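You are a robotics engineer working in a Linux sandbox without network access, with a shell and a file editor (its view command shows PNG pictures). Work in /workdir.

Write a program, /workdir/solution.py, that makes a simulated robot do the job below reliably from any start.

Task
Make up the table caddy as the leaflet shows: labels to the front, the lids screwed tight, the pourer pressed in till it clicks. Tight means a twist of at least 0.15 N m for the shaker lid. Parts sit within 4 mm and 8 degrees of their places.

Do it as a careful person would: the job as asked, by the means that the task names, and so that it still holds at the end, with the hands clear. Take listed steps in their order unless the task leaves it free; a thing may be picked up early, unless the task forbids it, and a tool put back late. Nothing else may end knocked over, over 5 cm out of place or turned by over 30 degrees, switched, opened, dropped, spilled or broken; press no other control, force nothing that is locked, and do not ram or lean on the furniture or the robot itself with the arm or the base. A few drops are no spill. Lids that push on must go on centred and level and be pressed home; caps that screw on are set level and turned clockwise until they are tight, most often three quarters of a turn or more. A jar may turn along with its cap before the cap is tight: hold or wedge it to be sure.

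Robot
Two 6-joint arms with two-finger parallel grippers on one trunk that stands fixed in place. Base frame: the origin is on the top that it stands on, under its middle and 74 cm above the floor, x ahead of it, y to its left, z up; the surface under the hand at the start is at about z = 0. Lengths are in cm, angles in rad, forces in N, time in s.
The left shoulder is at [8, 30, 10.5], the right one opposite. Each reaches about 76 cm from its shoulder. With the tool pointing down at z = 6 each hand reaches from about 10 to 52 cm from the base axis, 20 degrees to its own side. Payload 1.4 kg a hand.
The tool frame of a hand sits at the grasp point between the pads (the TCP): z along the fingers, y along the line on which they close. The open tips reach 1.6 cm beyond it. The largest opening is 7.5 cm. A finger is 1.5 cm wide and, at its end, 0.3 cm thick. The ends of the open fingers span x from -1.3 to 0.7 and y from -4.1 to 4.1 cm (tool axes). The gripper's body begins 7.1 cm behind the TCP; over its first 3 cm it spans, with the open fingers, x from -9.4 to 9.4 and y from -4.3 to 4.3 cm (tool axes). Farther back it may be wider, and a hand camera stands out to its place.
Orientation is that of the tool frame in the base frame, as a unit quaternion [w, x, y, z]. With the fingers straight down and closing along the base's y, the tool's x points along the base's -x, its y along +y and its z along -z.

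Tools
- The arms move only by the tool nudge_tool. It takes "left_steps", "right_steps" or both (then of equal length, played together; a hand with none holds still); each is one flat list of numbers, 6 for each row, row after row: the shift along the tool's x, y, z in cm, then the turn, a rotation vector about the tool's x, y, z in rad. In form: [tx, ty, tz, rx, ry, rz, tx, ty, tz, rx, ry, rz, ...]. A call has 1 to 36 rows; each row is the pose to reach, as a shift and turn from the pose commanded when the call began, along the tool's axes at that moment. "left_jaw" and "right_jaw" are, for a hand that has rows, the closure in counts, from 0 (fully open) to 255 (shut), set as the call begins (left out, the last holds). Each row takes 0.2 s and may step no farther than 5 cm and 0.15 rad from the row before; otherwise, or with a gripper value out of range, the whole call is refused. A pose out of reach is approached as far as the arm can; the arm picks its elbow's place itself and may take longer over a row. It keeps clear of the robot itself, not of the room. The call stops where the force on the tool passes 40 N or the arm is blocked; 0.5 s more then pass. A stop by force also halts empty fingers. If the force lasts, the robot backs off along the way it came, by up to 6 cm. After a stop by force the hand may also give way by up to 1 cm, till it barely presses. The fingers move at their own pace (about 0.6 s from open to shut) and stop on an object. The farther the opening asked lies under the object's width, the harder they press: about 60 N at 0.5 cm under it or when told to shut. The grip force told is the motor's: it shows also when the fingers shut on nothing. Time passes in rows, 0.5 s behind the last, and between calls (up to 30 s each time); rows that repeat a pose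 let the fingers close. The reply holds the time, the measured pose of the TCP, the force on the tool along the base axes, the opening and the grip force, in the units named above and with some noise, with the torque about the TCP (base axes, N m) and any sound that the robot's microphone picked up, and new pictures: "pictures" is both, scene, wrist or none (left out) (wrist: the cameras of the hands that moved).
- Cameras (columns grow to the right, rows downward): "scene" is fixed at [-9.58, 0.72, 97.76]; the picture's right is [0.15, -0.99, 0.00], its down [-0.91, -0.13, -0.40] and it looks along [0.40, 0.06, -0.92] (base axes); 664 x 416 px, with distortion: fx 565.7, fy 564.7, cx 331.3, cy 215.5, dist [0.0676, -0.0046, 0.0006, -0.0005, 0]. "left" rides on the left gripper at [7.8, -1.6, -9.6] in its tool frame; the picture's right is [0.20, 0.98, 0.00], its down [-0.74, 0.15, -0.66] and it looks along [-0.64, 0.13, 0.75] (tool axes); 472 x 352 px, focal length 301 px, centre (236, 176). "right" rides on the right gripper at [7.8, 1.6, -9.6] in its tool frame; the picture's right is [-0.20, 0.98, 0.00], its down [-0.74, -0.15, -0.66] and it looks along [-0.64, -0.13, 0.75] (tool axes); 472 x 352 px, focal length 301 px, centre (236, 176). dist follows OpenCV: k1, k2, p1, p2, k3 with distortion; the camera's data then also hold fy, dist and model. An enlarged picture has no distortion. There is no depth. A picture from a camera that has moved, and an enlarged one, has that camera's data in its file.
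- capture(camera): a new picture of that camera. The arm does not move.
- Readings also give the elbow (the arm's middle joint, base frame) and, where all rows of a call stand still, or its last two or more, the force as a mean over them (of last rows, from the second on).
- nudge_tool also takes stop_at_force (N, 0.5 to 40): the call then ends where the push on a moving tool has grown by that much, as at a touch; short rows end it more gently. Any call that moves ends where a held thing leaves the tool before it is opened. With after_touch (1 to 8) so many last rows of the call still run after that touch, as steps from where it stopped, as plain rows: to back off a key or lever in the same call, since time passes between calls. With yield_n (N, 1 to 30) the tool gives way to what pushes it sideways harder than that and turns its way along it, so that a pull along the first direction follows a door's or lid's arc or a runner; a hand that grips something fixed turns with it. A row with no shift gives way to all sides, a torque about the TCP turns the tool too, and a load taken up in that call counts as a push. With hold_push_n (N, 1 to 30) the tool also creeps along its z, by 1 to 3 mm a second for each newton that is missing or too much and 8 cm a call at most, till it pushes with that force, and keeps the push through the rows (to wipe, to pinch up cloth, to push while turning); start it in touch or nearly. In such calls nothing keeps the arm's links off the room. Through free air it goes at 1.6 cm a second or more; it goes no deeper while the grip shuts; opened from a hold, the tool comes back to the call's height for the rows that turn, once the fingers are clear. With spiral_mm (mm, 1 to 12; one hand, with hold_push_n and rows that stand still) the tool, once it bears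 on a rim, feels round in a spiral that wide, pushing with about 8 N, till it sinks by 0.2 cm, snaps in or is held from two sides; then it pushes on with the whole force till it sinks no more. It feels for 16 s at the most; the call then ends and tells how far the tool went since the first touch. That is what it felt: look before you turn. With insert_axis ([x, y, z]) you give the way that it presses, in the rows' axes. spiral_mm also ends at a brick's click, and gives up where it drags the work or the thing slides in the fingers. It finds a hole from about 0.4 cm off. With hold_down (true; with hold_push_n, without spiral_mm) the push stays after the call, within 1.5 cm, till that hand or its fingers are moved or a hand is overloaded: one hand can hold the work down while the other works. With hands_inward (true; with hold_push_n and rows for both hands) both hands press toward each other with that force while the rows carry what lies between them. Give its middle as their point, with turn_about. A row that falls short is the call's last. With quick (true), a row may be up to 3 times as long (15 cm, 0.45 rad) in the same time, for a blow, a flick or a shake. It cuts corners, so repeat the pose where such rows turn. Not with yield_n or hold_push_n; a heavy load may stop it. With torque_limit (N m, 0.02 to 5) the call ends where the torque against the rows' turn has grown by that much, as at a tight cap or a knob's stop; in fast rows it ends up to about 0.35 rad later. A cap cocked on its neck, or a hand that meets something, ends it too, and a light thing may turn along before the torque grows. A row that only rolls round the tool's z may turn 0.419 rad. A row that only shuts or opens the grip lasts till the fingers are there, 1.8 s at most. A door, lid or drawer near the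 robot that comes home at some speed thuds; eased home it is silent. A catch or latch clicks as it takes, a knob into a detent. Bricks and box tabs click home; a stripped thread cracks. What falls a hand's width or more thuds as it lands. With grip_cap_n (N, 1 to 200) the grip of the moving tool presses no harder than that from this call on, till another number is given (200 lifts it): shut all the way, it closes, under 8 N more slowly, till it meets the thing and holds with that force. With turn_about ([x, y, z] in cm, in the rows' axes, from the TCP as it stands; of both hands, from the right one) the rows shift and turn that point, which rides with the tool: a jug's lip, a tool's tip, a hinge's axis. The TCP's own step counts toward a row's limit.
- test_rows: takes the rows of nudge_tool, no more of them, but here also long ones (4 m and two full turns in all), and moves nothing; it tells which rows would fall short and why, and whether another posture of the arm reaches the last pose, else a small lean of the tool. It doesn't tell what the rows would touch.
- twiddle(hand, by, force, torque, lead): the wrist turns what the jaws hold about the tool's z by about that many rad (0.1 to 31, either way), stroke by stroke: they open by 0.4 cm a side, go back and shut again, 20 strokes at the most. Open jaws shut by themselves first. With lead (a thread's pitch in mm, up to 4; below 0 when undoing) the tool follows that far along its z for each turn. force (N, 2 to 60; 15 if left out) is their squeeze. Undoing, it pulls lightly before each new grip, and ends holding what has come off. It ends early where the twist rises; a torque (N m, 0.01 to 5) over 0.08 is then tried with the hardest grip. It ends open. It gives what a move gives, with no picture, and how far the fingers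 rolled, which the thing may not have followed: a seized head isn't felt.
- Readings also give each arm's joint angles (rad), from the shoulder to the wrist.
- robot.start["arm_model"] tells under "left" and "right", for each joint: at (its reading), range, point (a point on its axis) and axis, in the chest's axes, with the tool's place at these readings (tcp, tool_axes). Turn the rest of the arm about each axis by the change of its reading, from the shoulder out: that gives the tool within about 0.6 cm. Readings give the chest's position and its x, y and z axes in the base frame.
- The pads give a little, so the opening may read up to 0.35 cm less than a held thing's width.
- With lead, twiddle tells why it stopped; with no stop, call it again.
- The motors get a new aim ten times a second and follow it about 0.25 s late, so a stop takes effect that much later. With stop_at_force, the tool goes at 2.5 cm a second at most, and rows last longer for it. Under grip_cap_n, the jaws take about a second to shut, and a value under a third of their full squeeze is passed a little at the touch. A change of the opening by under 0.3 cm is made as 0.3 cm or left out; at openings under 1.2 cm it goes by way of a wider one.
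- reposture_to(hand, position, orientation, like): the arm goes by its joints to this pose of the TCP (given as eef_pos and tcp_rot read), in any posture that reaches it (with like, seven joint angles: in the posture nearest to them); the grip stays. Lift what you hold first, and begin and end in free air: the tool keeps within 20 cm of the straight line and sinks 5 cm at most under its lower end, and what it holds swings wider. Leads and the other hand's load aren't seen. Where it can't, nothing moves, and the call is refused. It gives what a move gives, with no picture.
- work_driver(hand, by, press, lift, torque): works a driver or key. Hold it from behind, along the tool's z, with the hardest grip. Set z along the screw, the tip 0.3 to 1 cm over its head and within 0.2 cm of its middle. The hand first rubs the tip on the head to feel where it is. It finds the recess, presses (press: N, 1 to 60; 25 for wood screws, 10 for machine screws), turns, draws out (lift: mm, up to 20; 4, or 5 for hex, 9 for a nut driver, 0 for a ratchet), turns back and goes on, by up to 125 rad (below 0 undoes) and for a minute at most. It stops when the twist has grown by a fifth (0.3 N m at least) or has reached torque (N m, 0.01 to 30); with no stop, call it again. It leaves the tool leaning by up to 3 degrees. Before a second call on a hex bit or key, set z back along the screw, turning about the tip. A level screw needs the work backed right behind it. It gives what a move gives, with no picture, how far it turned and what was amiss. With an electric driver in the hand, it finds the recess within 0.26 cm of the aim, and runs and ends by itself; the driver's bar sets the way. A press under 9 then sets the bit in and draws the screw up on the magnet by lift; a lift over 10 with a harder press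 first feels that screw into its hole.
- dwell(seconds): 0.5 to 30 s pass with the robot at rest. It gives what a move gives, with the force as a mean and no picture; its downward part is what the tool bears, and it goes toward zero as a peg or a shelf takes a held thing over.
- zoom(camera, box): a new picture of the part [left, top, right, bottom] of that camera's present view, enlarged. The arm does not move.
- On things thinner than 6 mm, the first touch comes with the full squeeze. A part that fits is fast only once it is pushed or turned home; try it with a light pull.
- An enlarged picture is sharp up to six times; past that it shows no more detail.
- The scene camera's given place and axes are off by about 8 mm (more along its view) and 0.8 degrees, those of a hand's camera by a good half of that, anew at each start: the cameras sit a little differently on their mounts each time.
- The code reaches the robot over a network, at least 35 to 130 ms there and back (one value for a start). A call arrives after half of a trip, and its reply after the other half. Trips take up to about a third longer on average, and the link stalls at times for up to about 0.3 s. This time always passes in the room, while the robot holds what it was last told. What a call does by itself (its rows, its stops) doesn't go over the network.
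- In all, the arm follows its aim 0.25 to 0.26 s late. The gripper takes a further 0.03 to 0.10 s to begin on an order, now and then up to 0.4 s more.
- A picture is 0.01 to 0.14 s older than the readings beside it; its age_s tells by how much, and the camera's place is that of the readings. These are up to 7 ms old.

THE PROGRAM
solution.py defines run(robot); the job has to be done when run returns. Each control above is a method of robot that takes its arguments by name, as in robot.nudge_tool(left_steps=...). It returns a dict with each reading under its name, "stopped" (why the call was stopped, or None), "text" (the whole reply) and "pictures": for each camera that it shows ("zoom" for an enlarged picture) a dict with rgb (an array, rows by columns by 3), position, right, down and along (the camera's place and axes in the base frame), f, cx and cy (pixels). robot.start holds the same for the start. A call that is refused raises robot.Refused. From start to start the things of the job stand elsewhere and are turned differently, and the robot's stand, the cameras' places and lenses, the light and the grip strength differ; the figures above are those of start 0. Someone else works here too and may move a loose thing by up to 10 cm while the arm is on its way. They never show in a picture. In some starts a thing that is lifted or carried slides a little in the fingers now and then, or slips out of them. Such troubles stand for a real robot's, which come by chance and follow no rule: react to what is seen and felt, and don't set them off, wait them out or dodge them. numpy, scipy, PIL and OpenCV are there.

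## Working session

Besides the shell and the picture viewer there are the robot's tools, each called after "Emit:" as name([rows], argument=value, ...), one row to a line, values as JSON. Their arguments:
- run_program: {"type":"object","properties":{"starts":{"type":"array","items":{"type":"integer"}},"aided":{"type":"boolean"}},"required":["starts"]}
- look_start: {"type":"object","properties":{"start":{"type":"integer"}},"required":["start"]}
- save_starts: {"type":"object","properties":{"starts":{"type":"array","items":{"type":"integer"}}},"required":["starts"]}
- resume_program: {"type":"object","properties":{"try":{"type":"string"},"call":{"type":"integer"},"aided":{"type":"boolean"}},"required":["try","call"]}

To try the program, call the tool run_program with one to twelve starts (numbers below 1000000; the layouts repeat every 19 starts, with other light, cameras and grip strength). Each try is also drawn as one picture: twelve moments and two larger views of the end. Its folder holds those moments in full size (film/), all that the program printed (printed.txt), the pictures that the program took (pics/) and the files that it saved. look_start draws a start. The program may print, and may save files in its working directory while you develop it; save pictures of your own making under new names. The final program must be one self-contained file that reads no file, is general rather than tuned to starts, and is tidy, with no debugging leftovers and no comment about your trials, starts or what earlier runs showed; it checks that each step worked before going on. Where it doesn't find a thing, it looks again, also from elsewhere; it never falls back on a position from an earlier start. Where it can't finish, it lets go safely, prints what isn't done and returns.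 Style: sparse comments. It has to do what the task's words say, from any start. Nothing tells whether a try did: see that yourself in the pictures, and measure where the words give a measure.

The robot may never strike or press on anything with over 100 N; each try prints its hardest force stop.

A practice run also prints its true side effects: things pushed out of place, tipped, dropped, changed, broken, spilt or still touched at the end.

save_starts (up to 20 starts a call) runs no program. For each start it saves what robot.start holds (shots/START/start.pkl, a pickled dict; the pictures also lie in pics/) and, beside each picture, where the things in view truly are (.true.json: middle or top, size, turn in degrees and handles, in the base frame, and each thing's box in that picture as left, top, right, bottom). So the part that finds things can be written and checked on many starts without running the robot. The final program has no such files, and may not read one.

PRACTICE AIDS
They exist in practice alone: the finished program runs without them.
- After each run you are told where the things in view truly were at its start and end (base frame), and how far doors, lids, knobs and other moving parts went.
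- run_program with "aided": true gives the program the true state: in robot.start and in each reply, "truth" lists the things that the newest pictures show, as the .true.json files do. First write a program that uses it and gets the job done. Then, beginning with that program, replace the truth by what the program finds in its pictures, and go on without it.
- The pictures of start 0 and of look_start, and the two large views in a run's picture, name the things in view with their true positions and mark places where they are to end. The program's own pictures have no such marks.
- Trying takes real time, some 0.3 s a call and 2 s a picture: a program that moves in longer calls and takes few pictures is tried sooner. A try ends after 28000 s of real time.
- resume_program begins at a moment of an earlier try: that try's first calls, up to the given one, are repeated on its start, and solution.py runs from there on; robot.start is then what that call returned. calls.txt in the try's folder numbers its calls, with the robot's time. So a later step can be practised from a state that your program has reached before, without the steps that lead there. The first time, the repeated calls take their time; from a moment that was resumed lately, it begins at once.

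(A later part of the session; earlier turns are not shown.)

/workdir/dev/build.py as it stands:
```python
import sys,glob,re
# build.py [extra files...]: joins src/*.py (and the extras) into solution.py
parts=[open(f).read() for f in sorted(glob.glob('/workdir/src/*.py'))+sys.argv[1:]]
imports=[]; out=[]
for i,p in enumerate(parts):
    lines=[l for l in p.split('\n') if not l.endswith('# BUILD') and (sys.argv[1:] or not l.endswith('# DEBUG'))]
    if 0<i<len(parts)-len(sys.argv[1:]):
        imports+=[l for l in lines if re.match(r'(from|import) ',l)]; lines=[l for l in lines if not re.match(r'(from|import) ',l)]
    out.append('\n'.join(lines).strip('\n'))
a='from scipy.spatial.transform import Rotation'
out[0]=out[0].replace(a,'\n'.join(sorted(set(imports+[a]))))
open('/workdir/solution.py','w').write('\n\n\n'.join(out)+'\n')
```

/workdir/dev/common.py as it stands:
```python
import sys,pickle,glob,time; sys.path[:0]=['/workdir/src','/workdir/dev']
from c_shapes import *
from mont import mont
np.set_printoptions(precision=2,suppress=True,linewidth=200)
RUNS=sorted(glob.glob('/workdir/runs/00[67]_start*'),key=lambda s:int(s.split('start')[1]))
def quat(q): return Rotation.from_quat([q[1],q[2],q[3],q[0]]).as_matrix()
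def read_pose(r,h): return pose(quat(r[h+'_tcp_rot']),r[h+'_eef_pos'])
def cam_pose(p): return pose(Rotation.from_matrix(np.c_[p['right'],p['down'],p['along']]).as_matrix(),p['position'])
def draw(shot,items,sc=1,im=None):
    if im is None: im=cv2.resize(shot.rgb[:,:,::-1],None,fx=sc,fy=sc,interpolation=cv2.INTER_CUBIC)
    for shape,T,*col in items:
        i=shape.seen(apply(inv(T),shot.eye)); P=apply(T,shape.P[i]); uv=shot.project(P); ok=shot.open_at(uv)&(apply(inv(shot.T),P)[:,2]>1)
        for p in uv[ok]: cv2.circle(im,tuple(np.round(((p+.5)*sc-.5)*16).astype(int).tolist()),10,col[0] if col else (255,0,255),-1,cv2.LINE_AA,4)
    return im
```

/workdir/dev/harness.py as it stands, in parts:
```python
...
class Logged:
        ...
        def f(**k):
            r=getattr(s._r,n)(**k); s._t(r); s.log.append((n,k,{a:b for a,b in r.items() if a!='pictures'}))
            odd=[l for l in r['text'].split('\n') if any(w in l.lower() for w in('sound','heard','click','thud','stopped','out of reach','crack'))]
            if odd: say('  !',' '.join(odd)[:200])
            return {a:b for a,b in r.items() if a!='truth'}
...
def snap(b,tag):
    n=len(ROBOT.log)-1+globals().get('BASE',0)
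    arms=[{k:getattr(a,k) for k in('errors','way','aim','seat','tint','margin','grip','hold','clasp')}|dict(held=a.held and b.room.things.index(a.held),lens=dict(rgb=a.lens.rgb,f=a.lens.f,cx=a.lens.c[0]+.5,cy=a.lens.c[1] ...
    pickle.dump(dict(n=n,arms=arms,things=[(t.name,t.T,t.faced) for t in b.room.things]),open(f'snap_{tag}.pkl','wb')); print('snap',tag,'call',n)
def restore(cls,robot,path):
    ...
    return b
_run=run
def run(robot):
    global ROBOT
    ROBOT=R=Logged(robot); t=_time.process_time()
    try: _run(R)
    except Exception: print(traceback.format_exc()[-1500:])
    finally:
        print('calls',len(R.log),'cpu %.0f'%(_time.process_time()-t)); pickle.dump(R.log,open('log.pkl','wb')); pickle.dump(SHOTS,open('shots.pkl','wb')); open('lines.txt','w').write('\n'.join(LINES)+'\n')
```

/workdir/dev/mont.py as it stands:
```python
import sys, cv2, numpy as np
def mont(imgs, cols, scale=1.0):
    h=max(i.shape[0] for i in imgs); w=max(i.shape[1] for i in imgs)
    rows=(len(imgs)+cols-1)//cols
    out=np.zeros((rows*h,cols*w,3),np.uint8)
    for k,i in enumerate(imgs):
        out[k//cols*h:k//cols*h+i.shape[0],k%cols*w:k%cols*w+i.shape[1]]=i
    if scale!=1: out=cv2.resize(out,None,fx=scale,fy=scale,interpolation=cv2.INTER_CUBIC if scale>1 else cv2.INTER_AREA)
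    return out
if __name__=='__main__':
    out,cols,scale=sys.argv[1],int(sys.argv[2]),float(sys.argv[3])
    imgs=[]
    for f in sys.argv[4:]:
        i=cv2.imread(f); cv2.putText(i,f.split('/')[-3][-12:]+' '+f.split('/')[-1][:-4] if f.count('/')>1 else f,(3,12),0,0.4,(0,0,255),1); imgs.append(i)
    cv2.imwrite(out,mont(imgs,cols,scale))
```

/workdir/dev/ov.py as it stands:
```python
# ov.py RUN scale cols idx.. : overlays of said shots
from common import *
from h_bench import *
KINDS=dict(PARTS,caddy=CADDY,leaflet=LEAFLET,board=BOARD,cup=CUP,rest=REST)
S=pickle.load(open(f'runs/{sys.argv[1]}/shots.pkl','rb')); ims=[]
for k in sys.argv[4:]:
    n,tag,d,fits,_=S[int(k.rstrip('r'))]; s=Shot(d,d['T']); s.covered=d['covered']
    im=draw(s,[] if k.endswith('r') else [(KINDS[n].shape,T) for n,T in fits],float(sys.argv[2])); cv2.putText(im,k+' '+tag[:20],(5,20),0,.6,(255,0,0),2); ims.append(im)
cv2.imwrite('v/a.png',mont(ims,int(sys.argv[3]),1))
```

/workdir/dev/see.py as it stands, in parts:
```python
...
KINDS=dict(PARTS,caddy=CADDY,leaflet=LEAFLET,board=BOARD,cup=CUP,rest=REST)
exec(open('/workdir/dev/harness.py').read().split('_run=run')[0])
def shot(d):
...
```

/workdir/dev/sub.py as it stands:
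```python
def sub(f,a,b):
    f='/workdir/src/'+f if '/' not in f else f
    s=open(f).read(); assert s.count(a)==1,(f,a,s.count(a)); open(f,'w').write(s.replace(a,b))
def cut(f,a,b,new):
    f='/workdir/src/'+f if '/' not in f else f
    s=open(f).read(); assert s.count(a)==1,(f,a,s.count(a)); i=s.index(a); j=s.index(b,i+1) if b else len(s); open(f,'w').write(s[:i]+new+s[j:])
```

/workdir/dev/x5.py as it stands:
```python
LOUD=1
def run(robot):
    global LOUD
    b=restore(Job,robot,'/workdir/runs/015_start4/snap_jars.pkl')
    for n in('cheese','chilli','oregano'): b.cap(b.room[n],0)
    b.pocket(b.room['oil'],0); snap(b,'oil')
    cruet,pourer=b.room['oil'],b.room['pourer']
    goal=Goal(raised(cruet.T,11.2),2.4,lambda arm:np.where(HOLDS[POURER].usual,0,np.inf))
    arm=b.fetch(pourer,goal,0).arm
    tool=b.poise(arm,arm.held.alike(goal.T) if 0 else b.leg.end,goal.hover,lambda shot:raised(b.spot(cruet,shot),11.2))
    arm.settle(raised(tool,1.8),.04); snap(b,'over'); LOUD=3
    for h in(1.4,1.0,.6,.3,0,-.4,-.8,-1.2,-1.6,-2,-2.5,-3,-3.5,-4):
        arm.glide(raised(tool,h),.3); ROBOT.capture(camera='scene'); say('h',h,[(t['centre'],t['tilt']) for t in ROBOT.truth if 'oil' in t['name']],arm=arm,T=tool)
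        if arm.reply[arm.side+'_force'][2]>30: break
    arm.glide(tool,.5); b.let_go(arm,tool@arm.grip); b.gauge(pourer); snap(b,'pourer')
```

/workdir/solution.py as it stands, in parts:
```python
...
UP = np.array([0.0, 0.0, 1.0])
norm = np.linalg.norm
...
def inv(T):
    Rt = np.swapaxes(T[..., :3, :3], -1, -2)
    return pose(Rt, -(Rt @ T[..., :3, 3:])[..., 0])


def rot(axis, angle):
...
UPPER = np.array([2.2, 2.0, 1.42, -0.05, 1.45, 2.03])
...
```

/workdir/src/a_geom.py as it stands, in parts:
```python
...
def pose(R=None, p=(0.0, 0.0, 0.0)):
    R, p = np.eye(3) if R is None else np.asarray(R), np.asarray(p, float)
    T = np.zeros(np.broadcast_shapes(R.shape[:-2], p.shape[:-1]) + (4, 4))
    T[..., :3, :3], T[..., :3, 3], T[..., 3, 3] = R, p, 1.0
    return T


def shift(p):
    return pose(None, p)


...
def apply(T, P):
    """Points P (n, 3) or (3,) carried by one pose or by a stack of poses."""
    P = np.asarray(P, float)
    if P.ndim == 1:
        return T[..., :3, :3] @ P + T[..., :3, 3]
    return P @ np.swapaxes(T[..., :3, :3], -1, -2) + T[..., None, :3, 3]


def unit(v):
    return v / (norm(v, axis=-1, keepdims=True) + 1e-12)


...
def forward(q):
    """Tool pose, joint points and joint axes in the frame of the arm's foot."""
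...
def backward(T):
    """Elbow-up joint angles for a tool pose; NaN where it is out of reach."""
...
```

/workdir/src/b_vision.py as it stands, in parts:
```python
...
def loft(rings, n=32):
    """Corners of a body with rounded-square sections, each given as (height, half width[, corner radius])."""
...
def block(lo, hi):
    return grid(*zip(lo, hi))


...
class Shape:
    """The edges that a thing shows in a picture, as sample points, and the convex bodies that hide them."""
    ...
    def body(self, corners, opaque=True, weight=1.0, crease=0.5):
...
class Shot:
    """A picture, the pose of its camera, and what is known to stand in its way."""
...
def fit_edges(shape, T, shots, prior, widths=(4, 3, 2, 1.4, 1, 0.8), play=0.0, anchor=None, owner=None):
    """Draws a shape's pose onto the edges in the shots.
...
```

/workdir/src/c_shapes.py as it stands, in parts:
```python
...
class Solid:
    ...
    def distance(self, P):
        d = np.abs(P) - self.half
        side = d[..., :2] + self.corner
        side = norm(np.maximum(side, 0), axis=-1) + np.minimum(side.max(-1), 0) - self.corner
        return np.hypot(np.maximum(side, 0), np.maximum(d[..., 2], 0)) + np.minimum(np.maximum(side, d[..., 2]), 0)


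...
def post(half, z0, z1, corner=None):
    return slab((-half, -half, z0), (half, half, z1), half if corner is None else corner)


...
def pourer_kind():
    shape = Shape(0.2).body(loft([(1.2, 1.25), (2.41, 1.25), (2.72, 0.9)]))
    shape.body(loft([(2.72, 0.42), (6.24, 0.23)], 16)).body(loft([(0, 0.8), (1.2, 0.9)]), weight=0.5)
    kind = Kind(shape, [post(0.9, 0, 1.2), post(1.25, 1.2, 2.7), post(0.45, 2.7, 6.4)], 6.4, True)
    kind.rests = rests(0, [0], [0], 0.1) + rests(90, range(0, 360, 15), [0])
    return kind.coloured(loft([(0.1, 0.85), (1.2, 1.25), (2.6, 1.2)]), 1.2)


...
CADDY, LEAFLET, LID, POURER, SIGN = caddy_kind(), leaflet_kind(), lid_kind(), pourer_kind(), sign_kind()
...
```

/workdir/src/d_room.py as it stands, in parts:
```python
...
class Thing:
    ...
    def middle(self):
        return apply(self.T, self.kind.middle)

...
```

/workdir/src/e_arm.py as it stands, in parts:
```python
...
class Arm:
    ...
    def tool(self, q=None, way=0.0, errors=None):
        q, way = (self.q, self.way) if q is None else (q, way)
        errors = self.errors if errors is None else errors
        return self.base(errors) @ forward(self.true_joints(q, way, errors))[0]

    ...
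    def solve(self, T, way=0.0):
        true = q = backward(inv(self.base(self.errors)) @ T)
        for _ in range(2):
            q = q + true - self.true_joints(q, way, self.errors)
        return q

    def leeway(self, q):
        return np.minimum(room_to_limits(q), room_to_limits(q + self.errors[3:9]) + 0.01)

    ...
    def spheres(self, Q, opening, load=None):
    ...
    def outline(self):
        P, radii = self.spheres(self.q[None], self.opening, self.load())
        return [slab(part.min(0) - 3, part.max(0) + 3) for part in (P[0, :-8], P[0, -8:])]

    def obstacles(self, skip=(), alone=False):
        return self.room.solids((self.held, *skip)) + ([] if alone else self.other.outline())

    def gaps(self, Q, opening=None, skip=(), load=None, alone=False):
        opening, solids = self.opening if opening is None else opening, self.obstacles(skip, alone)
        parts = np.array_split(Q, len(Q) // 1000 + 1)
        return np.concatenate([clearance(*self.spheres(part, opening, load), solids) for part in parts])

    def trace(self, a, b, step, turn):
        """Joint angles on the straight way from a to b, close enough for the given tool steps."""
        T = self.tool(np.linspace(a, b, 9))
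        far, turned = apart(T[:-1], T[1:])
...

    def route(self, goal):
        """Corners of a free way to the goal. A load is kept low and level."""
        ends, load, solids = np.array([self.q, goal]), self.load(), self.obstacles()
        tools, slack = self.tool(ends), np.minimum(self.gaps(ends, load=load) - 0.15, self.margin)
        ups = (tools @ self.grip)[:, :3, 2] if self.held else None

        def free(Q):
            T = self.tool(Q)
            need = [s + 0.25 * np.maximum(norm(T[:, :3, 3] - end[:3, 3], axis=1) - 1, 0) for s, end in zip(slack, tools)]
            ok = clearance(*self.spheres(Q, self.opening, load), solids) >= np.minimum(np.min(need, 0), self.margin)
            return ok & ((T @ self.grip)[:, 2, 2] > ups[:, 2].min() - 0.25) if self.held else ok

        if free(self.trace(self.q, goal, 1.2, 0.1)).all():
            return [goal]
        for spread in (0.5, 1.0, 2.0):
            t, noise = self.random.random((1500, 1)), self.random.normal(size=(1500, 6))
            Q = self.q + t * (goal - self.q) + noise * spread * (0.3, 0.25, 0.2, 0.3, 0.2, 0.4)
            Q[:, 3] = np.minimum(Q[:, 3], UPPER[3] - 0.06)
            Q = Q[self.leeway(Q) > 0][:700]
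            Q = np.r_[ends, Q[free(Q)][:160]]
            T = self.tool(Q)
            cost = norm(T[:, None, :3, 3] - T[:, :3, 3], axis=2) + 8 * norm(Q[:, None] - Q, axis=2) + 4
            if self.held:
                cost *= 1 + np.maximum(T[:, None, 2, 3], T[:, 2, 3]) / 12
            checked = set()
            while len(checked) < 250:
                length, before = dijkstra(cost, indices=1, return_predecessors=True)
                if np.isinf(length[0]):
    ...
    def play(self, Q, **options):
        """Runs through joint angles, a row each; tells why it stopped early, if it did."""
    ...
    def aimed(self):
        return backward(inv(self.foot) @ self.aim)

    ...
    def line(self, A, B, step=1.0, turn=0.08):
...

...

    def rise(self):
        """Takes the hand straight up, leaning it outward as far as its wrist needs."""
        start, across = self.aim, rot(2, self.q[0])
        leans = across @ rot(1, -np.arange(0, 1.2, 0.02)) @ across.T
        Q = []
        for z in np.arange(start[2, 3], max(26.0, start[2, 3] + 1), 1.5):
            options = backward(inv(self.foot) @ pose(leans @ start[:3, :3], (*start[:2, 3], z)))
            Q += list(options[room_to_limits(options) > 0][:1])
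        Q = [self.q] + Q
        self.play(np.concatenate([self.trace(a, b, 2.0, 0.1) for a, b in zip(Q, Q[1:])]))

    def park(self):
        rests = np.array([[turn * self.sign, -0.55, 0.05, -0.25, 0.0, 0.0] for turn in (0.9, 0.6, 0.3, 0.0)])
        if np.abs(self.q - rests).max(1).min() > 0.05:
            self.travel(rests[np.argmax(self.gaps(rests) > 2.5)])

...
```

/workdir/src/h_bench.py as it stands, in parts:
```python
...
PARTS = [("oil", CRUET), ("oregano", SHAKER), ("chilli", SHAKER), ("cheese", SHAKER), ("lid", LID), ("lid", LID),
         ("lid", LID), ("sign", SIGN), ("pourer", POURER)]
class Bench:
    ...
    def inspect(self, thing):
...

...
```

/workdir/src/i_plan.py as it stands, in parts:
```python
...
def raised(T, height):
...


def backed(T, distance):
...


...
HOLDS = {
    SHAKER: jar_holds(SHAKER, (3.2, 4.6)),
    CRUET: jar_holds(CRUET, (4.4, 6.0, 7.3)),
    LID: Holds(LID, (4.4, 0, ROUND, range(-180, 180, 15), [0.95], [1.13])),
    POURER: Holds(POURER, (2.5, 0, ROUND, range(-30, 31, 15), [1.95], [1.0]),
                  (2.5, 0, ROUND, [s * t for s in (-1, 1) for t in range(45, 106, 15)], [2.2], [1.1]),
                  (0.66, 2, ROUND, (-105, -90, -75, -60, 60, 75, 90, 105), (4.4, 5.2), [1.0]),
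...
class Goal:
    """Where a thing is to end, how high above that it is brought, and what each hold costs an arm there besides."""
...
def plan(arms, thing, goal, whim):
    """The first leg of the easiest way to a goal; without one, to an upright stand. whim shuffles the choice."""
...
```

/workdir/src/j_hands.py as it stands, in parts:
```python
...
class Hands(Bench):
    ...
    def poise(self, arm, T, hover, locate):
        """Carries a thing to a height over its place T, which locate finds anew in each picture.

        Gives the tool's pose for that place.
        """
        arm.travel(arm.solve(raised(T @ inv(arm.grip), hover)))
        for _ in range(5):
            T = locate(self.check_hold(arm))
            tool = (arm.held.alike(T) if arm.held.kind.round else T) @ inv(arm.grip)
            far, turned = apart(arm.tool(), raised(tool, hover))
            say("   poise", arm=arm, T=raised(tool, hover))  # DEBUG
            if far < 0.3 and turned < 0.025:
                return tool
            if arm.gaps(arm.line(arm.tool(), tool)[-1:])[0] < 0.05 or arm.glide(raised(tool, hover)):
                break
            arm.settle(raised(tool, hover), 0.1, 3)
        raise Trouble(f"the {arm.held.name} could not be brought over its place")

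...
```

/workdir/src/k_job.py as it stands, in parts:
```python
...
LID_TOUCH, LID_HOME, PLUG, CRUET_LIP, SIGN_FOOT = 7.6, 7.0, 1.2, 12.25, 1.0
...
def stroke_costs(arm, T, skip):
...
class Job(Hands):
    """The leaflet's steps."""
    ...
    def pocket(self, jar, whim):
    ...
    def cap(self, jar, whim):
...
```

```bash
cd /workdir && export OMP_NUM_THREADS=1 && cat dev/fake.py | head -30; cat > dev/off.py <<'E'
# offline state: b=load(run,snap,call)
from common import *
from k_job import *
import builtins; builtins.say=lambda *a,**k:None; builtins.versus=lambda t:''
src=open('/workdir/dev/harness.py').read(); exec(src[:src.index('_run=run')].replace('def say','def _say'))
class R:
    Refused=RuntimeError
def load(run,snap,call=-1):
    r=R(); r.start=pickle.load(open(f'/workdir/runs/{run}/log.pkl','rb'))[call][2]; return restore(Job,r,f'/workdir/runs/{snap}.pkl')
E
cat > /tmp/t.py <<'E'
import sys; sys.path.insert(0,'/workdir/dev')
from off import *
b=load('017_start4','015_start4/snap_jars'); L,Rr=b.arms
lid=[t for t in b.room.things if t.kind is LID and t.middle[1]<0][0]
for a in b.arms: print(a.q,a.tool()[:3,3],[ (s.T[:3,3]-s.half,s.T[:3,3]+s.half) for s in a.outline()])
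print(lid.middle)
jar=b.room['oregano']; st=raised(jar.T,LID_TOUCH)
leg=plan(b.arms,lid,Goal(st,1.4,lambda arm:stroke_costs(arm,st,(jar,lid))),0)
print(leg.arm.side,leg.cost,[stroke_costs(a,st,(jar,lid)).min() for a in b.arms])
G=HOLDS[LID].G[leg.hold]; Q=leg.arm.solve(backed(leg.start@G,np.array([4,3,2.5,0]))); print(Q,leg.arm.gaps(Q,6),leg.arm.gaps(Q,6,alone=True))
E
python /tmp/t.py
```

```text
from common import *
import json
from types import SimpleNamespace as NS
from i_plan import *
FULL={'cheese':'cheese shaker','chilli':'chilli shaker','oregano':'oregano shaker','oil':'oil cruet','lid':'shaker lid','pourer':'oil pourer','sign':'table number sign','rest':'sign rest','leaflet':'caddy leaflet','caddy':'table caddy','board':'parts board'}
KINDS=dict(PARTS,caddy=CADDY,leaflet=LEAFLET,board=BOARD,cup=CUP,rest=REST)
def truth(s):
    T={}
    for c in ['scene','left','right']:
        for t in json.load(open(f'/workdir/shots/{s}/pics/000_{c}.true.json'))['things']:
            if 'size' in t: T[(t['name'],tuple(t['centre']))]=t
    return list(T.values())
def bench(s):
    b=Bench(NS(start=pickle.load(open(f'/workdir/shots/{s}/start.pkl','rb'))))
    for a in b.arms: a.margin=1.3
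    return b
[ 0.89 -0.55  0.06 -0.25  0.    0.01] [17.85 46.18 30.03] [(array([ 7.86, 31.56, 25.57]), array([25.28, 53.27, 46.22])), (array([-2.72, 21.25, 34.17]), array([18.16, 45.8 , 53.94]))]
[-0.91 -0.55  0.06 -0.26  0.01  0.01] [ 19.21 -45.67  28.71] [(array([  9.47, -53.64,  24.05]), array([ 26.54, -31.08,  45.09])), (array([ -0.8 , -46.93,  34.04]), array([ 19.75, -21.93,  53.14]))]
[ 19.85 -17.3    1.64]
left 5.846892958519318 [np.float64(1.4333333333333333), np.float64(2.2333333333333334)]
[[-1.25  0.83 -0.72 -0.29 -0.15 -0.57]
 [-1.25  0.84 -0.69 -0.32 -0.15 -0.57]
 [-1.25  0.84 -0.68 -0.34 -0.15 -0.57]
 [-1.26  0.87 -0.64 -0.42 -0.14 -0.56]] [0.5  0.47 0.46 0.3 ] [0.5  0.47 0.46 0.3 ]
```

```bash
cd /workdir && export OMP_NUM_THREADS=1 && python - <<'E'
import sys; sys.path.insert(0,'dev')
from sub import *
sub('e_arm.py','need = [s + 0.25 * np.maximum(norm(T[:, :3, 3] - end[:3, 3], axis=1) - 1, 0) for s, end in zip(slack, tools)]','need = [s + growth * np.maximum(norm(T[:, :3, 3] - end[:3, 3], axis=1) - 1, 0) for s, end in zip(slack, tools)]')
sub('e_arm.py','''        if free(self.trace(self.q, goal, 1.2, 0.1)).all():
            return [goal]
        for spread in (0.5, 1.0, 2.0):
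''','''        for growth, spread in ((0.25, 0.5), (0.25, 1.0), (0.1, 1.0), (0.1, 2.0), (0.02, 1.0)):
            if free(self.trace(self.q, goal, 1.2, 0.1)).all():
                return [goal]
''')
E
cat >> /tmp/t.py <<'E'
import time; t=time.time(); L.opening=6; print(L.route(Q[2]),time.time()-t)
P,r=L.spheres(Q[2:3],6); 
for s in L.obstacles():
    d=s.distance(apply(inv(s.T),P[0]))-r
    if d.min()<1: print(s.T[:3,3],s.half,d.min(),P[0][d.argmin()],d.argmin()-len(d))
E
python /tmp/t.py | tail -4; python dev/build.py dev/x5.py dev/harness.py
```

```text
 [-1.26  0.87 -0.64 -0.42 -0.14 -0.56]] [0.5  0.47 0.46 0.3 ] [0.5  0.47 0.46 0.3 ]
None 4.711309194564819
[-15.5   0.   50. ] [24.5 13.  50. ] 0.4551298669652999 [13.66  3.11 28.24] -8
[ 28.   -13.53   5.05] [2.3  2.3  4.25] 0.935281877315792 [ 24.28 -16.5   10.11] -49
```

Emit:
resume_program(try="015_start4", call=240, aided=true)

```text
start 4: the program ran to its end; ended at 1233 s after 292 calls; force stops 0; side effects: none; picture: runs/018_start4/film.png
truly, at the start (base frame, cm): cheese shaker middle [41.0, 29.7, 4.9], turned 96.0 degrees; chilli shaker middle [34.8, 38.8, 4.9], turned 16.0 degrees; oregano shaker middle [36.4, -26.6, 4.9], turned 52.0 degrees; oil cruet middle [27.9, -13.6, 7.1], turned 173.0 degrees; table number sign middle [28.7, -20.9, 8.4], turned -94.0 degrees; shaker lid middle [26.0, 29.9, 1.7], turned 25.0 degrees; shaker lid middle [25.7, 40.2, 1.7], turned -90.0 degrees; shaker lid middle [19.8, -17.3, 1.7], turned -165.0 degrees; oil pourer middle [21.5, -24.9, 4.1], turned -94.0 degrees; white parts board middle [31.7, 36.0, 0.4], turned -90.0 degrees; sign rest middle [28.8, -20.8, 2.6], turned -94.0 degrees; grey parts board middle [29.3, -20.9, 1.1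], turned -94.0 degrees; napkin middle [31.2, -47.1, 1.6], its own corners [[35.2, -50.3, 0.1], [30.0, -56.2, 1.6], [20.8, -44.1, 0.1], [41.0, -34.5, 0.1]], 34% lying open; table caddy middle [32.7, 8.0, 2.5], turned -90.0 degrees; caddy leaflet middle [55.9, 3.1, 13.3], turned -86.0 degrees
truly, at the end (base frame, cm): cheese shaker middle [31.3, 19.6, 5.1], turned -90.0 degrees; chilli shaker middle [31.2, 11.9, 5.1], turned -91.0 degrees; oregano shaker middle [31.3, 4.2, 5.1], turned -91.0 degrees; oil cruet middle [31.4, -3.8, 7.3], turned -90.0 degrees; table number sign middle [28.7, -20.9, 8.4], turned -94.0 degrees; shaker lid middle [31.3, 19.6, 8.9], turned 130.0 degrees; shaker lid middle [31.2, 11.9, 8.9], turned 4.0 degrees; shaker lid middle [31.3, 4.2, 8.9], turned -14.0 degrees; oil pourer middle [21.5, -24.9, 4.1], turned -94.0 degrees; sign rest middle [28.8, -20.8, 2.6], turned -94.0 degrees; grey parts board middle [29.3, -20.9, 1.1], turned -94.0 degrees; table caddy middle [32.7, 8.0, 2.5], turned -90.0 degrees; napkin middle [31.2, -47.1, 1.6], its own corners [[35.2, -50.3, 0.1], [30.0, -56.2, 1.6], [20.8, -44.1, 0.1], [41.0, -34.5, 0.1]], 34% lying open; white parts board middle [31.7, 36.0, 0.4], turned -90.0 degrees; caddy leaflet middle [55.9, 3.1, 13.3], turned -86.0 degrees
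15  leg lid d[-0.06 -0.08  0.  ] t0/0 y0 left tilt 0 w4.4 cost 3.6 final
88  capped lid d[ 0.09 -0.04 -0.05] t1/0 y0 [-0.09 -0.2   6.95]
92  leg lid d[-0.05 -0.1   0.  ] t0/0 y0 left tilt 0 w4.4 cost 3.8 final
150  capped lid d[ 0.09 -0.05 -0.04] t1/0 y0 [-0.04  0.08  6.96]
155  leg lid d[ 0.09 -0.08  0.  ] t0/0 y0 left tilt -15 w4.4 cost 5.7 final
230  capped lid d[ 0.15 -0.02 -0.13] t1/0 y0 [-0.04  0.27  6.87]
237  leg oil d[0.05 0.01 0.  ] t0/0 y-0 faced left tilt -30 w4.6 cost 2.1 final
snap oil call 526
291  leg pourer d[ 0.1  -0.05  0.  ] t0/0 y0 right tilt -15 w2.5 cost 3.0 final
Traceback (most recent call last):
  File "solution.py", line 1951, in run
    try: _run(R)
         ~~~~^^^
  File "solution.py", line 1885, in run
    arm=b.fetch(pourer,goal,0).arm
        ~~~~~~~^^^^^^^^^^^^^^^
  File "solution.py", line 1783, in fetch
    self.pick(thing, leg)
    ~~~~~~~~~^^^^^^^^^^^^
  File "solution.py", line 1645, in pick
    arm.travel(Q[good.argmax() if good.any() else -1])
    ~~~~~~~~~~^^^^^^^^^^^^^^^^^^^^^^^^^^^^^^^^^^^^^^^^
  File "solution.py", line 883, in travel
    raise Trouble(f"no free way for the {self.side} arm")
<run_path>.Trouble: no free way for the right arm

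calls 293 cpu 48
```

```bash
cd /workdir && export OMP_NUM_THREADS=1 && python - <<'E'
import sys; sys.path.insert(0,'dev')
from sub import *
sub('dev/harness.py',"    except Exception: print(traceback.format_exc()[-1500:])","""    except Exception:
        print(' < '.join('%s:%d'%(f.name,f.lineno) for f in traceback.extract_tb(__import__('sys').exc_info()[2])[::-1]),traceback.format_exc().split('\\n')[-2]); snap(JOB,'end')""")
sub('dev/harness.py',"_run=run\n","_run=run\n_init=Job.__init__\ndef _i(s,r):\n    global JOB\n    JOB=s; _init(s,r)\nJob.__init__=_i\n")
sub('dev/harness.py',"tint','margin','grip','hold','clasp')}","tint','margin','grip','hold','clasp') if hasattr(a,k)}")
E
cat > /tmp/t.py <<'E'
import sys; sys.path.insert(0,'/workdir/dev')
from off import *
b=load('018_start4','018_start4/snap_oil'); L,Rr=b.arms
p=b.room['pourer']; cruet=b.room['oil']
leg=plan(b.arms,p,Goal(raised(cruet.T,11.2),2.4,lambda arm:np.where(HOLDS[POURER].usual,0,np.inf)),0)
a=leg.arm; print(a.side,leg.cost,a.q,a.opening,a.gaps(a.q[None]))
G=HOLDS[POURER].G[leg.hold]; so=HOLDS[POURER].standoff[leg.hold]; Q=a.solve(backed(leg.start@G,so+np.array([1.5,.7,0]))); print(so,Q,a.gaps(Q),a.gaps(Q,alone=True))
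for q in Q[2],a.q:
  P,r=a.spheres(q[None],a.opening); 
  for s in a.obstacles():
    d=s.distance(apply(inv(s.T),P[0]))-r
    if d.min()<1.5: print(s.T[:3,3],s.half,d.min(),P[0][d.argmin()],d.argmin()-len(d))
print(a.route(Q[2]))
E
python /tmp/t.py; tail -22 runs/018_start4/lines.txt | cut -c1-150
```

```text
right 3.1299367231732456 [ 0.95 -0.1   0.48 -0.26 -0.18  1.81] 4.05 [3.91]
2.5 [[ 0.44 -0.49  0.78 -0.41 -0.27 -1.15]
 [ 0.43 -0.48  0.81 -0.44 -0.27 -1.13]
 [ 0.42 -0.47  0.83 -0.48 -0.27 -1.12]] [1.12 1.12 1.14] [1.12 1.12 1.14]
[ 28.98 -20.87  12.76] [0.24 2.78 2.62] 1.137858699543301 [ 26.51 -25.    15.54] -29
[ 21.61 -24.91   2.8 ] [1.25 1.25 0.75] 1.4298058387268686 [ 22.79 -23.01   4.78] -121
[array([ 0.42, -0.66,  0.63, -0.31, -0.3 , -1.03]), array([ 0.42, -0.47,  0.83, -0.48, -0.27, -1.12])]
249    shut F [-0.7, 1.1, -0.2] Mz 0.01 op 4.56 err [ 0.01 -0.07  0.02] 0.1
251    hold 0.68 0.49 111 [ 0.01  0.02  0.07 -0.32 -0.79  0.63] #32 oil d[ 0.21 -0.21 -0.07] t2/2 y0 faced
253    hold 0.78 0.84 108 [ 0.08 -0.02 -0.08  0.38  0.31 -0.47] #33 oil d[ 0.19 -0.07 -0.02] t1/1 y1 faced
253    caddy 0.81 50 [-0.1   0.01  0.12 -0.08 -0.04 -0.27] #34 caddy d[-0.06 -0.08 -0.11] t0/0 y-0
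253    poise F [0.2, 0.8, -2.9] Mz -0.03 op 4.56 err [-0.26 -0.36 -0.73] 1.3
258    hold 0.75 0.84 103 [ 0.02 -0.01 -0.07  0.02 -0.31  0.13] #35 oil d[ 0.14 -0.15  0.07] t0/1 y-0 faced
258    caddy 0.80 48 [-0.03 -0.07  0.05  0.03 -0.11  0.18] #36 caddy d[ 0.01 -0.16 -0.17] t0/0 y0
258    poise F [-1.2, 2.6, -3.9] Mz -0.02 op 4.56 err [-0.26  0.12  0.24] 0.7
262    hold 0.75 0.84 103 [-0.   -0.   -0.    0.06 -0.    0.1 ] #37 oil d[ 0.16 -0.12  0.01] t0/0 y0 faced
262    caddy 0.80 47 [ 0.01  0.01  0.07  0.01 -0.2   0.13] #38 caddy d[ 0.05 -0.09 -0.15] t0/0 y0
262    poise F [0.3, -2.7, -2.7] Mz 0.0 op 4.56 err [ 0.02 -0.11 -0.04] 0.4
272    over F [-0.6, 0.3, -4.0] Mz -0.03 op 4.56 err [-0.02 -0.01 -0.06] 0.2
273    feed F [2.3, -3.8, -1.5] Mz 0.01 op 4.56 err [-0.05 -0.03  0.16] 0.0
274    feed F [0.2, -1.3, -3.1] Mz 0.01 op 4.56 err [-0.03  0.1  -0.16] 0.2
275    feed F [0.5, -1.1, -1.5] Mz 0.02 op 4.56 err [ 0.02 -0.03  0.13] 0.1
278    floor F [0.7, -1.4, -0.3] Mz 0.0 op 4.56 err [ 0.03 -0.07 -0.03] 0.3
283    measure oil 1 0.76 0.62 143 0.82 #39 oil d[ 0.17 -0.2   0.  ] t0/0 y1
283    marks [0.91  nan  nan  nan]
286    measure oil 2 0.82 0.65 271 0.82 #40 BAD oil d[ 0.05 -0.01  0.  ] t0/0 y90 faced
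289    measure pourer 1 0.86 0.79 118 0.64 #41 pourer d[0.08 0.03 0.  ] t0/0 y0
291    measure pourer 2 0.91 0.79 228 0.69 #42 pourer d[ 0.1  -0.05  0.  ] t0/0 y0
291  leg pourer d[ 0.1  -0.05  0.  ] t0/0 y0 right tilt -15 w2.5 cost 3.0 final
```

```bash
cd /workdir && export OMP_NUM_THREADS=1 && python - <<'E'
import sys; sys.path.insert(0,'dev')
from sub import *
sub('e_arm.py','''    def route(self, goal):''','''    def retreat(self, q, way, distances):
        """Postures that take the tool away from that of q, leaning it outward as far as the wrist needs."""
        T, across = forward(q)[0], rot(2, q[0])
        leans = across @ rot(1, -np.arange(0, 1.2, 0.02)) @ across.T
        Q = backward(pose(leans @ T[:3, :3], T[:3, 3] + np.outer(distances, way)[:, None]))
        good = self.leeway(Q) > 0
        return Q[np.arange(len(Q)), good.argmax(1)][good.any(1)]

    def route(self, goal):''')
sub('e_arm.py','''            t, noise = self.random.random((1500, 1)), self.random.normal(size=(1500, 6))
            Q = self.q + t * (goal - self.q) + noise * spread * (0.3, 0.25, 0.2, 0.3, 0.2, 0.4)
            Q[:, 3] = np.minimum(Q[:, 3], UPPER[3] - 0.06)
            Q = Q[self.leeway(Q) > 0][:700]
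''','''            seeds = np.concatenate([self.retreat(q, way, (2, 4, 7, 11, 16))
                                    for q, T in zip(ends, tools) for way in (UP, -T[:3, 2])])
            (a, b), (t, scale) = self.random.choice(np.r_[ends, seeds], (2, 1500)), self.random.random((2, 1500, 1))
            Q = a + t * (b - a) + self.random.normal(size=(1500, 6)) * scale * spread * (0.3, 0.25, 0.2, 0.3, 0.2, 0.4)
            Q[:, 3] = np.minimum(Q[:, 3], UPPER[3] - 0.06)
            Q = np.r_[seeds, Q[self.leeway(Q) > 0][:700]]
''')
sub('e_arm.py','((0.25, 0.5), (0.25, 1.0), (0.1, 1.0), (0.1, 2.0), (0.02, 1.0))','((0.25, 1.0), (0.1, 1.0), (0.1, 3.0), (0.03, 1.5), (0.0, 1.5))')
cut('e_arm.py','    def rise(self):','    def park','''    def rise(self):
        Q = np.r_[[self.aimed()], self.retreat(self.aimed(), UP, np.arange(1.5, max(26 - self.aim[2, 3], 3), 1.5))]
        if len(Q) > 1:
            self.play(np.concatenate([self.trace(a, b, 2.0, 0.1)[1:] for a, b in zip(Q, Q[1:])]))

''')
E
cat > /tmp/t.py <<'E'
import sys; sys.path.insert(0,'/workdir/dev')
from off import *
def test(a,q):
    out=[]
    for i in range(6):
        t=time.time(); r=a.route(q); out.append('%s %.1f'%(r and len(r),time.time()-t))
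    print(out)
b=load('018_start4','018_start4/snap_oil'); a=b.arms[1]; test(a,np.array([ 0.42,-0.47,0.83,-0.48,-0.27,-1.12]))
b=load('017_start4','015_start4/snap_jars'); a=b.arms[0]; a.opening=6; test(a,np.array([-1.25,0.84,-0.68,-0.34,-0.15,-0.57]))
E
python /tmp/t.py
```

```text
['3 0.8', '3 0.9', '3 0.8', '3 0.8', '2 0.7', '3 0.6']
['2 4.0', '2 3.4', '2 1.7', '2 2.6', '2 1.5', '2 3.4']
```

```bash
cd /workdir && tail -2 runs/018_start4/calls.txt | cut -c1-100; python - <<'E'
s=open('dev/x5.py').read()
s=s.replace("015_start4/snap_jars","018_start4/snap_oil").replace("    for n in('cheese','chilli','oregano'): b.cap(b.room[n],0)\n    b.pocket(b.room['oil'],0); snap(b,'oil')\n","")
open('dev/x5.py','w').write(s)
E
python dev/build.py dev/x5.py dev/harness.py
```

```text
531 1228.2 s zoom
532 1233.3 s nudge_tool
```

Emit:
resume_program(try="018_start4", call=526, aided=true)

```text
start 4: the program ran to its end; ended at 1257 s after 19 calls; force stops 0; side effects: caddy pourer is still touched; picture: runs/019_start4/film.png
truly, at the start (base frame, cm): cheese shaker middle [41.0, 29.7, 4.9], turned 96.0 degrees; chilli shaker middle [34.8, 38.8, 4.9], turned 16.0 degrees; oregano shaker middle [36.4, -26.6, 4.9], turned 52.0 degrees; oil cruet middle [27.9, -13.6, 7.1], turned 173.0 degrees; table number sign middle [28.7, -20.9, 8.4], turned -94.0 degrees; shaker lid middle [26.0, 29.9, 1.7], turned 25.0 degrees; shaker lid middle [25.7, 40.2, 1.7], turned -90.0 degrees; shaker lid middle [19.8, -17.3, 1.7], turned -165.0 degrees; oil pourer middle [21.5, -24.9, 4.1], turned -94.0 degrees; white parts board middle [31.7, 36.0, 0.4], turned -90.0 degrees; sign rest middle [28.8, -20.8, 2.6], turned -94.0 degrees; grey parts board middle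 [29.3, -20.9, 1.1], turned -94.0 degrees; napkin middle [31.2, -47.1, 1.6], its own corners [[35.2, -50.3, 0.1], [30.0, -56.2, 1.6], [20.8, -44.1, 0.1], [41.0, -34.5, 0.1]], 34% lying open; table caddy middle [32.7, 8.0, 2.5], turned -90.0 degrees; caddy leaflet middle [55.9, 3.1, 13.3], turned -86.0 degrees
truly, at the end (base frame, cm): cheese shaker middle [31.3, 19.6, 5.1], turned -90.0 degrees; chilli shaker middle [31.2, 11.9, 5.1], turned -91.0 degrees; oregano shaker middle [31.3, 4.2, 5.1], turned -91.0 degrees; oil cruet middle [31.4, -3.8, 7.3], turned -90.0 degrees; table number sign middle [28.7, -20.9, 8.4], turned -94.0 degrees; shaker lid middle [31.3, 19.6, 8.9], turned 130.0 degrees; shaker lid middle [31.2, 11.9, 8.9], turned 4.0 degrees; shaker lid middle [31.3, 4.2, 8.9], turned -14.0 degrees; oil pourer middle [31.1, -4.4, 18.0], turned -4.0 degrees; table caddy middle [32.7, 8.0, 2.5], turned -90.0 degrees; grey parts board middle [29.3, -20.9, 1.1], turned -94.0 degrees; caddy leaflet middle [55.9, 3.1, 13.3], turned -86.0 degrees; white parts board middle [31.7, 36.0, 0.4], turned -90.0 degrees
5  leg pourer d[ 0.12 -0.02  0.  ] t0/0 y0 right tilt -15 w2.5 cost 3.1 final
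poise:1706 < run:1888 < run:1958 <run_path>.Trouble: the pourer could not be brought over its place
snap end call 545
calls 20 cpu 7
```

```bash
cd /workdir && export OMP_NUM_THREADS=1 && cut -c1-170 runs/019_start4/lines.txt; python dev/ov.py 019_start4 1.5 2 2 3 4 5
```

```text
3    measure pourer 1 0.86 0.79 117 0.62 #0 pourer d[0.09 0.06 0.  ] t0/0 y0
5    measure pourer 2 0.91 0.78 232 0.73 #1 pourer d[ 0.12 -0.02  0.  ] t0/0 y0
5  leg pourer d[ 0.12 -0.02  0.  ] t0/0 y0 right tilt -15 w2.5 cost 3.1 final
8    pregrasp 0.85 0.71 117 [-0.05 -0.12 -0.08] #2 pourer d[ 0.1  -0.13 -0.08] t1/0 y0
15    shut F [-0.3, -1.0, -0.3] Mz 0.03 op 2.35 err [-0.03  0.09 -0.03] 0.1
17    hold 0.81 0.53 94 [-0.23  0.05  0.03 -0.06 -0.    0.02] #3 pourer d[ 0.25 -0.25 -0.1 ] t1/0 y0
19    hold 0.80 0.61 93 [ 0.    0.   -0.01 -0.02  0.16  0.01] #4 BAD pourer d[ 0.44  0.04 -0.1 ] t1/1 y0
19    spot 0.79 130 [ 0.12 -0.06  0.03] #5 oil d[ 0.19 -0.08  0.03] t0/0 y0 faced
19    poise F [-0.9, -0.8, -1.4] Mz -0.02 op 2.35 err [-0.14 -0.46  0.04] 0.8
```

View /workdir/v/a.png

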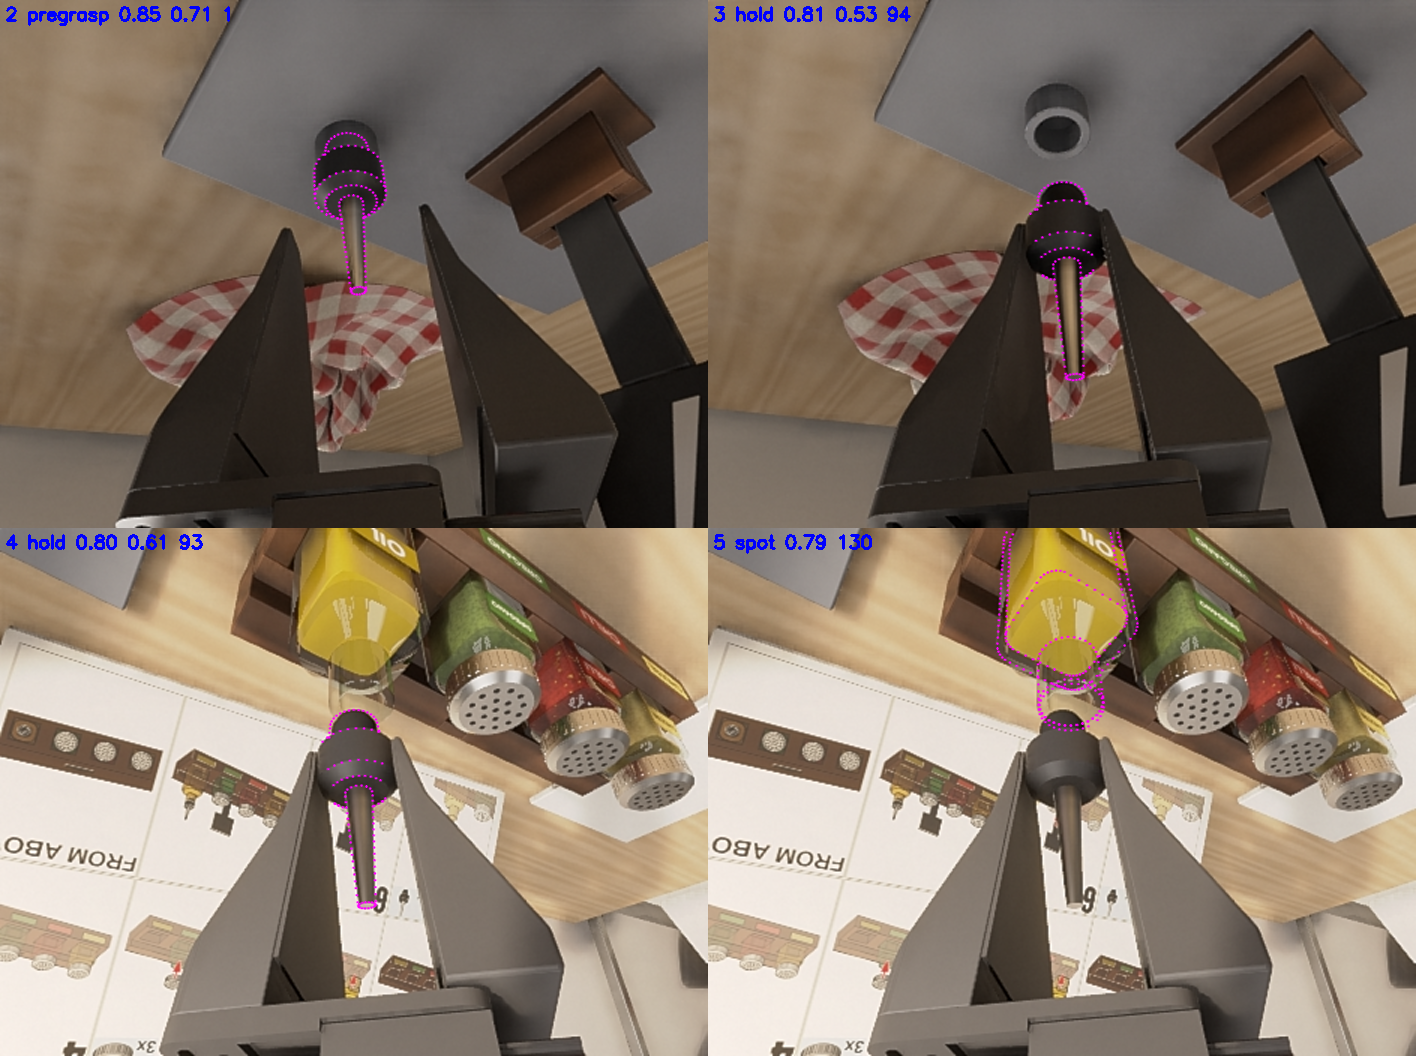

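```bash
cd /workdir && export OMP_NUM_THREADS=1 && cat > dev/m7.py <<'E'
# m7.py name runs.. : coordinate descent of shape parameters on logged close shots
from common import *
from k_job import *
FULL={'oil':'oil cruet','lid':'shaker lid','pourer':'oil pourer','sign':'table number sign'}
def oil(level=8.0,bottom=.38,half=2.05,shoulder=8.6,neck=1.17,foot=10.0,lip=12.25,top=12.5,nb=.08,cr=.82):
    contents = loft([(bottom, half, cr), (level, half, cr)])
    glass = loft([(-.03, 2.13, 0.82), (0.08, 2.3, .85), (shoulder, 2.3, .85), (foot, neck + nb)])
    shape = Shape(0.4).body(contents).body(glass, opaque=False, weight=0.5, crease=np.pi)
    shape.body(loft([(foot, neck), (lip, neck)]), opaque=False, weight=0.5, crease=np.pi)
    return shape.line(loft([(lip, neck)]), weight=0.4).line(loft([(top, neck)]), weight=0.2)
def pourer(z0=0.,r0=.8,r1=.9,c0=1.25,c1=2.47,c2=2.8,rc=1.25,r2=.9,s0=.42,s1=.23,tip=6.4):
    shape = Shape(0.2).body(loft([(c0, rc), (c1, rc), (c2, r2)]))
    return shape.body(loft([(c2, s0), (tip, s1)], 16)).body(loft([(z0, r0), (c0, r1)]), weight=0.5)
def lid(z0=0.,r=2.2,h1=1.44,h=1.8,r1=1.8): return Shape(0.3).body(loft([(z0,r),(h1,r),(h,r1)]))
def sign(t=.24,w=.97,z0=0.,z1=8.9,W=2.78,z2=14.15,tp=.24):
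    return Shape(.4).body(block((-t,-w,z0),(t,w,z1))).body(block((-tp,-W,z1),(tp,W,z2)))
name=sys.argv[1]; kind=dict(PARTS)[name]; make=globals()[name]; D=[]
import inspect
P={k:v.default for k,v in inspect.signature(make).parameters.items()}; fixed=[]
for run in sys.argv[2:]:
  if '=' in run: k,v=run.split('='); P[k]=float(v); fixed.append(k); continue
  for n,tag,d,fits,truth in pickle.load(open(f'runs/{run}/shots.pkl','rb')):
    if fits[0][0]!=name: continue
    T=fits[0][1]; t=min((t for t in truth if FULL[name] in t['name']),key=lambda t:norm(apply(T,kind.middle)-t['centre'])); s=Shot(d,d['T']); s.covered=d['covered']
    if norm(apply(T,kind.middle)-t['centre'])<.8: D.append((s,shift(t['centre']-apply(T,kind.middle))@T,t['centre']))
def sc(P,ray=.03):
    sh=make(**P); out=[]; al=[]
    for s,T,c in D:
        th=Thing(name,kind,T); r=unit(th.middle-s.eye); F=pose(Rotation.align_vectors([r],[UP])[0].as_matrix(),th.middle)
        f=fit_edges(sh,T,[s],spread(th,T,F,.15,.15,ray,.01,.01,.01),np.array([.15,.1,.06,.04,.04])*s.f/norm(th.middle-s.eye))
        out.append(f.support); al.append(np.r_[(apply(f.T,kind.middle)-c)@r,apply(f.T,kind.middle)-c])
    return np.mean(out)*100,np.array(al)
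print(len(D),sc(P)[0],sc(P,.3)[1].mean(0))
for st in (.07,.035,.02):
  for p in P:
    if p in fixed: continue
    vals=P[p]+st*np.arange(-2,3); r=np.array([sc({**P,p:v})[0] for v in vals]); P[p]=vals[(r-.05*abs(np.arange(-2,3))).argmax()]
print({k:round(float(v),2) for k,v in P.items()},sc(P)[0]); a=sc(P,.3)[1]; print(a.mean(0),a.std(0))
E
python dev/m7.py pourer 018_start4 019_start4 tip=6.4 z0=0 & python dev/m7.py lid 018_start4 017_start4 ; wait; python dev/m7.py oil 018_start4 019_start4
```

```text
7 67.3183939042168 [ 0.25  0.22 -0.08 -0.17]
{'z0': 0.0, 'r0': 0.62, 'r1': 1.0, 'c0': 1.32, 'c1': 2.51, 'c2': 2.8, 'rc': 1.25, 'r2': 0.9, 's0': 0.42, 's1': 0.2, 'tip': 6.4} 73.83723505620543
[ 0.06  0.15 -0.08 -0.05] [0.1  0.06 0.03 0.05]
43 68.59245506891966 [ 0.03  0.03 -0.06 -0.09]
{'z0': 0.0, 'r': 2.2, 'h1': 1.44, 'h': 1.8, 'r1': 1.8} 68.59245506891966
[ 0.03  0.03 -0.06 -0.09] [0.08 0.1  0.09 0.09]
11 56.87780850417029 [-0.1  -0.03  0.01  0.03]
{'level': 7.9, 'bottom': 0.38, 'half': 2.05, 'shoulder': 8.46, 'neck': 1.17, 'foot': 10.07, 'lip': 12.25, 'top': 12.57, 'nb': 0.12, 'cr': 0.89} 60.14655479091974
[-0.14  0.02 -0.01  0.15] [0.19 0.13 0.15 0.12]
```

```bash
cd /workdir && export OMP_NUM_THREADS=1 && python - <<'E'
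import sys; sys.path.insert(0,'dev')
from sub import *
sub('c_shapes.py','loft([(1.2, 1.25), (2.41, 1.25), (2.72, 0.9)])','loft([(1.33, 1.25), (2.51, 1.25), (2.8, 0.9)])')
sub('c_shapes.py','loft([(2.72, 0.42), (6.24, 0.23)], 16)).body(loft([(0, 0.8), (1.2, 0.9)])','loft([(2.8, 0.42), (6.4, 0.21)], 16)).body(loft([(0, 0.68), (1.33, 0.92)])')
sub('c_shapes.py','[post(0.9, 0, 1.2), post(1.25, 1.2, 2.7), post(0.45, 2.7, 6.4)]','[post(0.9, 0, 1.33), post(1.25, 1.33, 2.75), post(0.45, 2.75, 6.4)]')
sub('c_shapes.py','loft([(0.1, 0.85), (1.2, 1.25), (2.6, 1.2)])','loft([(0.1, 0.7), (1.33, 1.25), (2.7, 1.1)])')
sub('i_plan.py','range(-30, 31, 15), [1.95], [1.0])','range(-30, 31, 15), [2.1], [1.15])')
sub('i_plan.py','[2.2], [1.1])','[2.3], [1.1])')
sub('j_hands.py','[0] < 0.05 or arm.glide','[0] < -0.1 or arm.glide')
E
python dev/build.py dev/x5.py dev/harness.py
```

```text
(no output)
```

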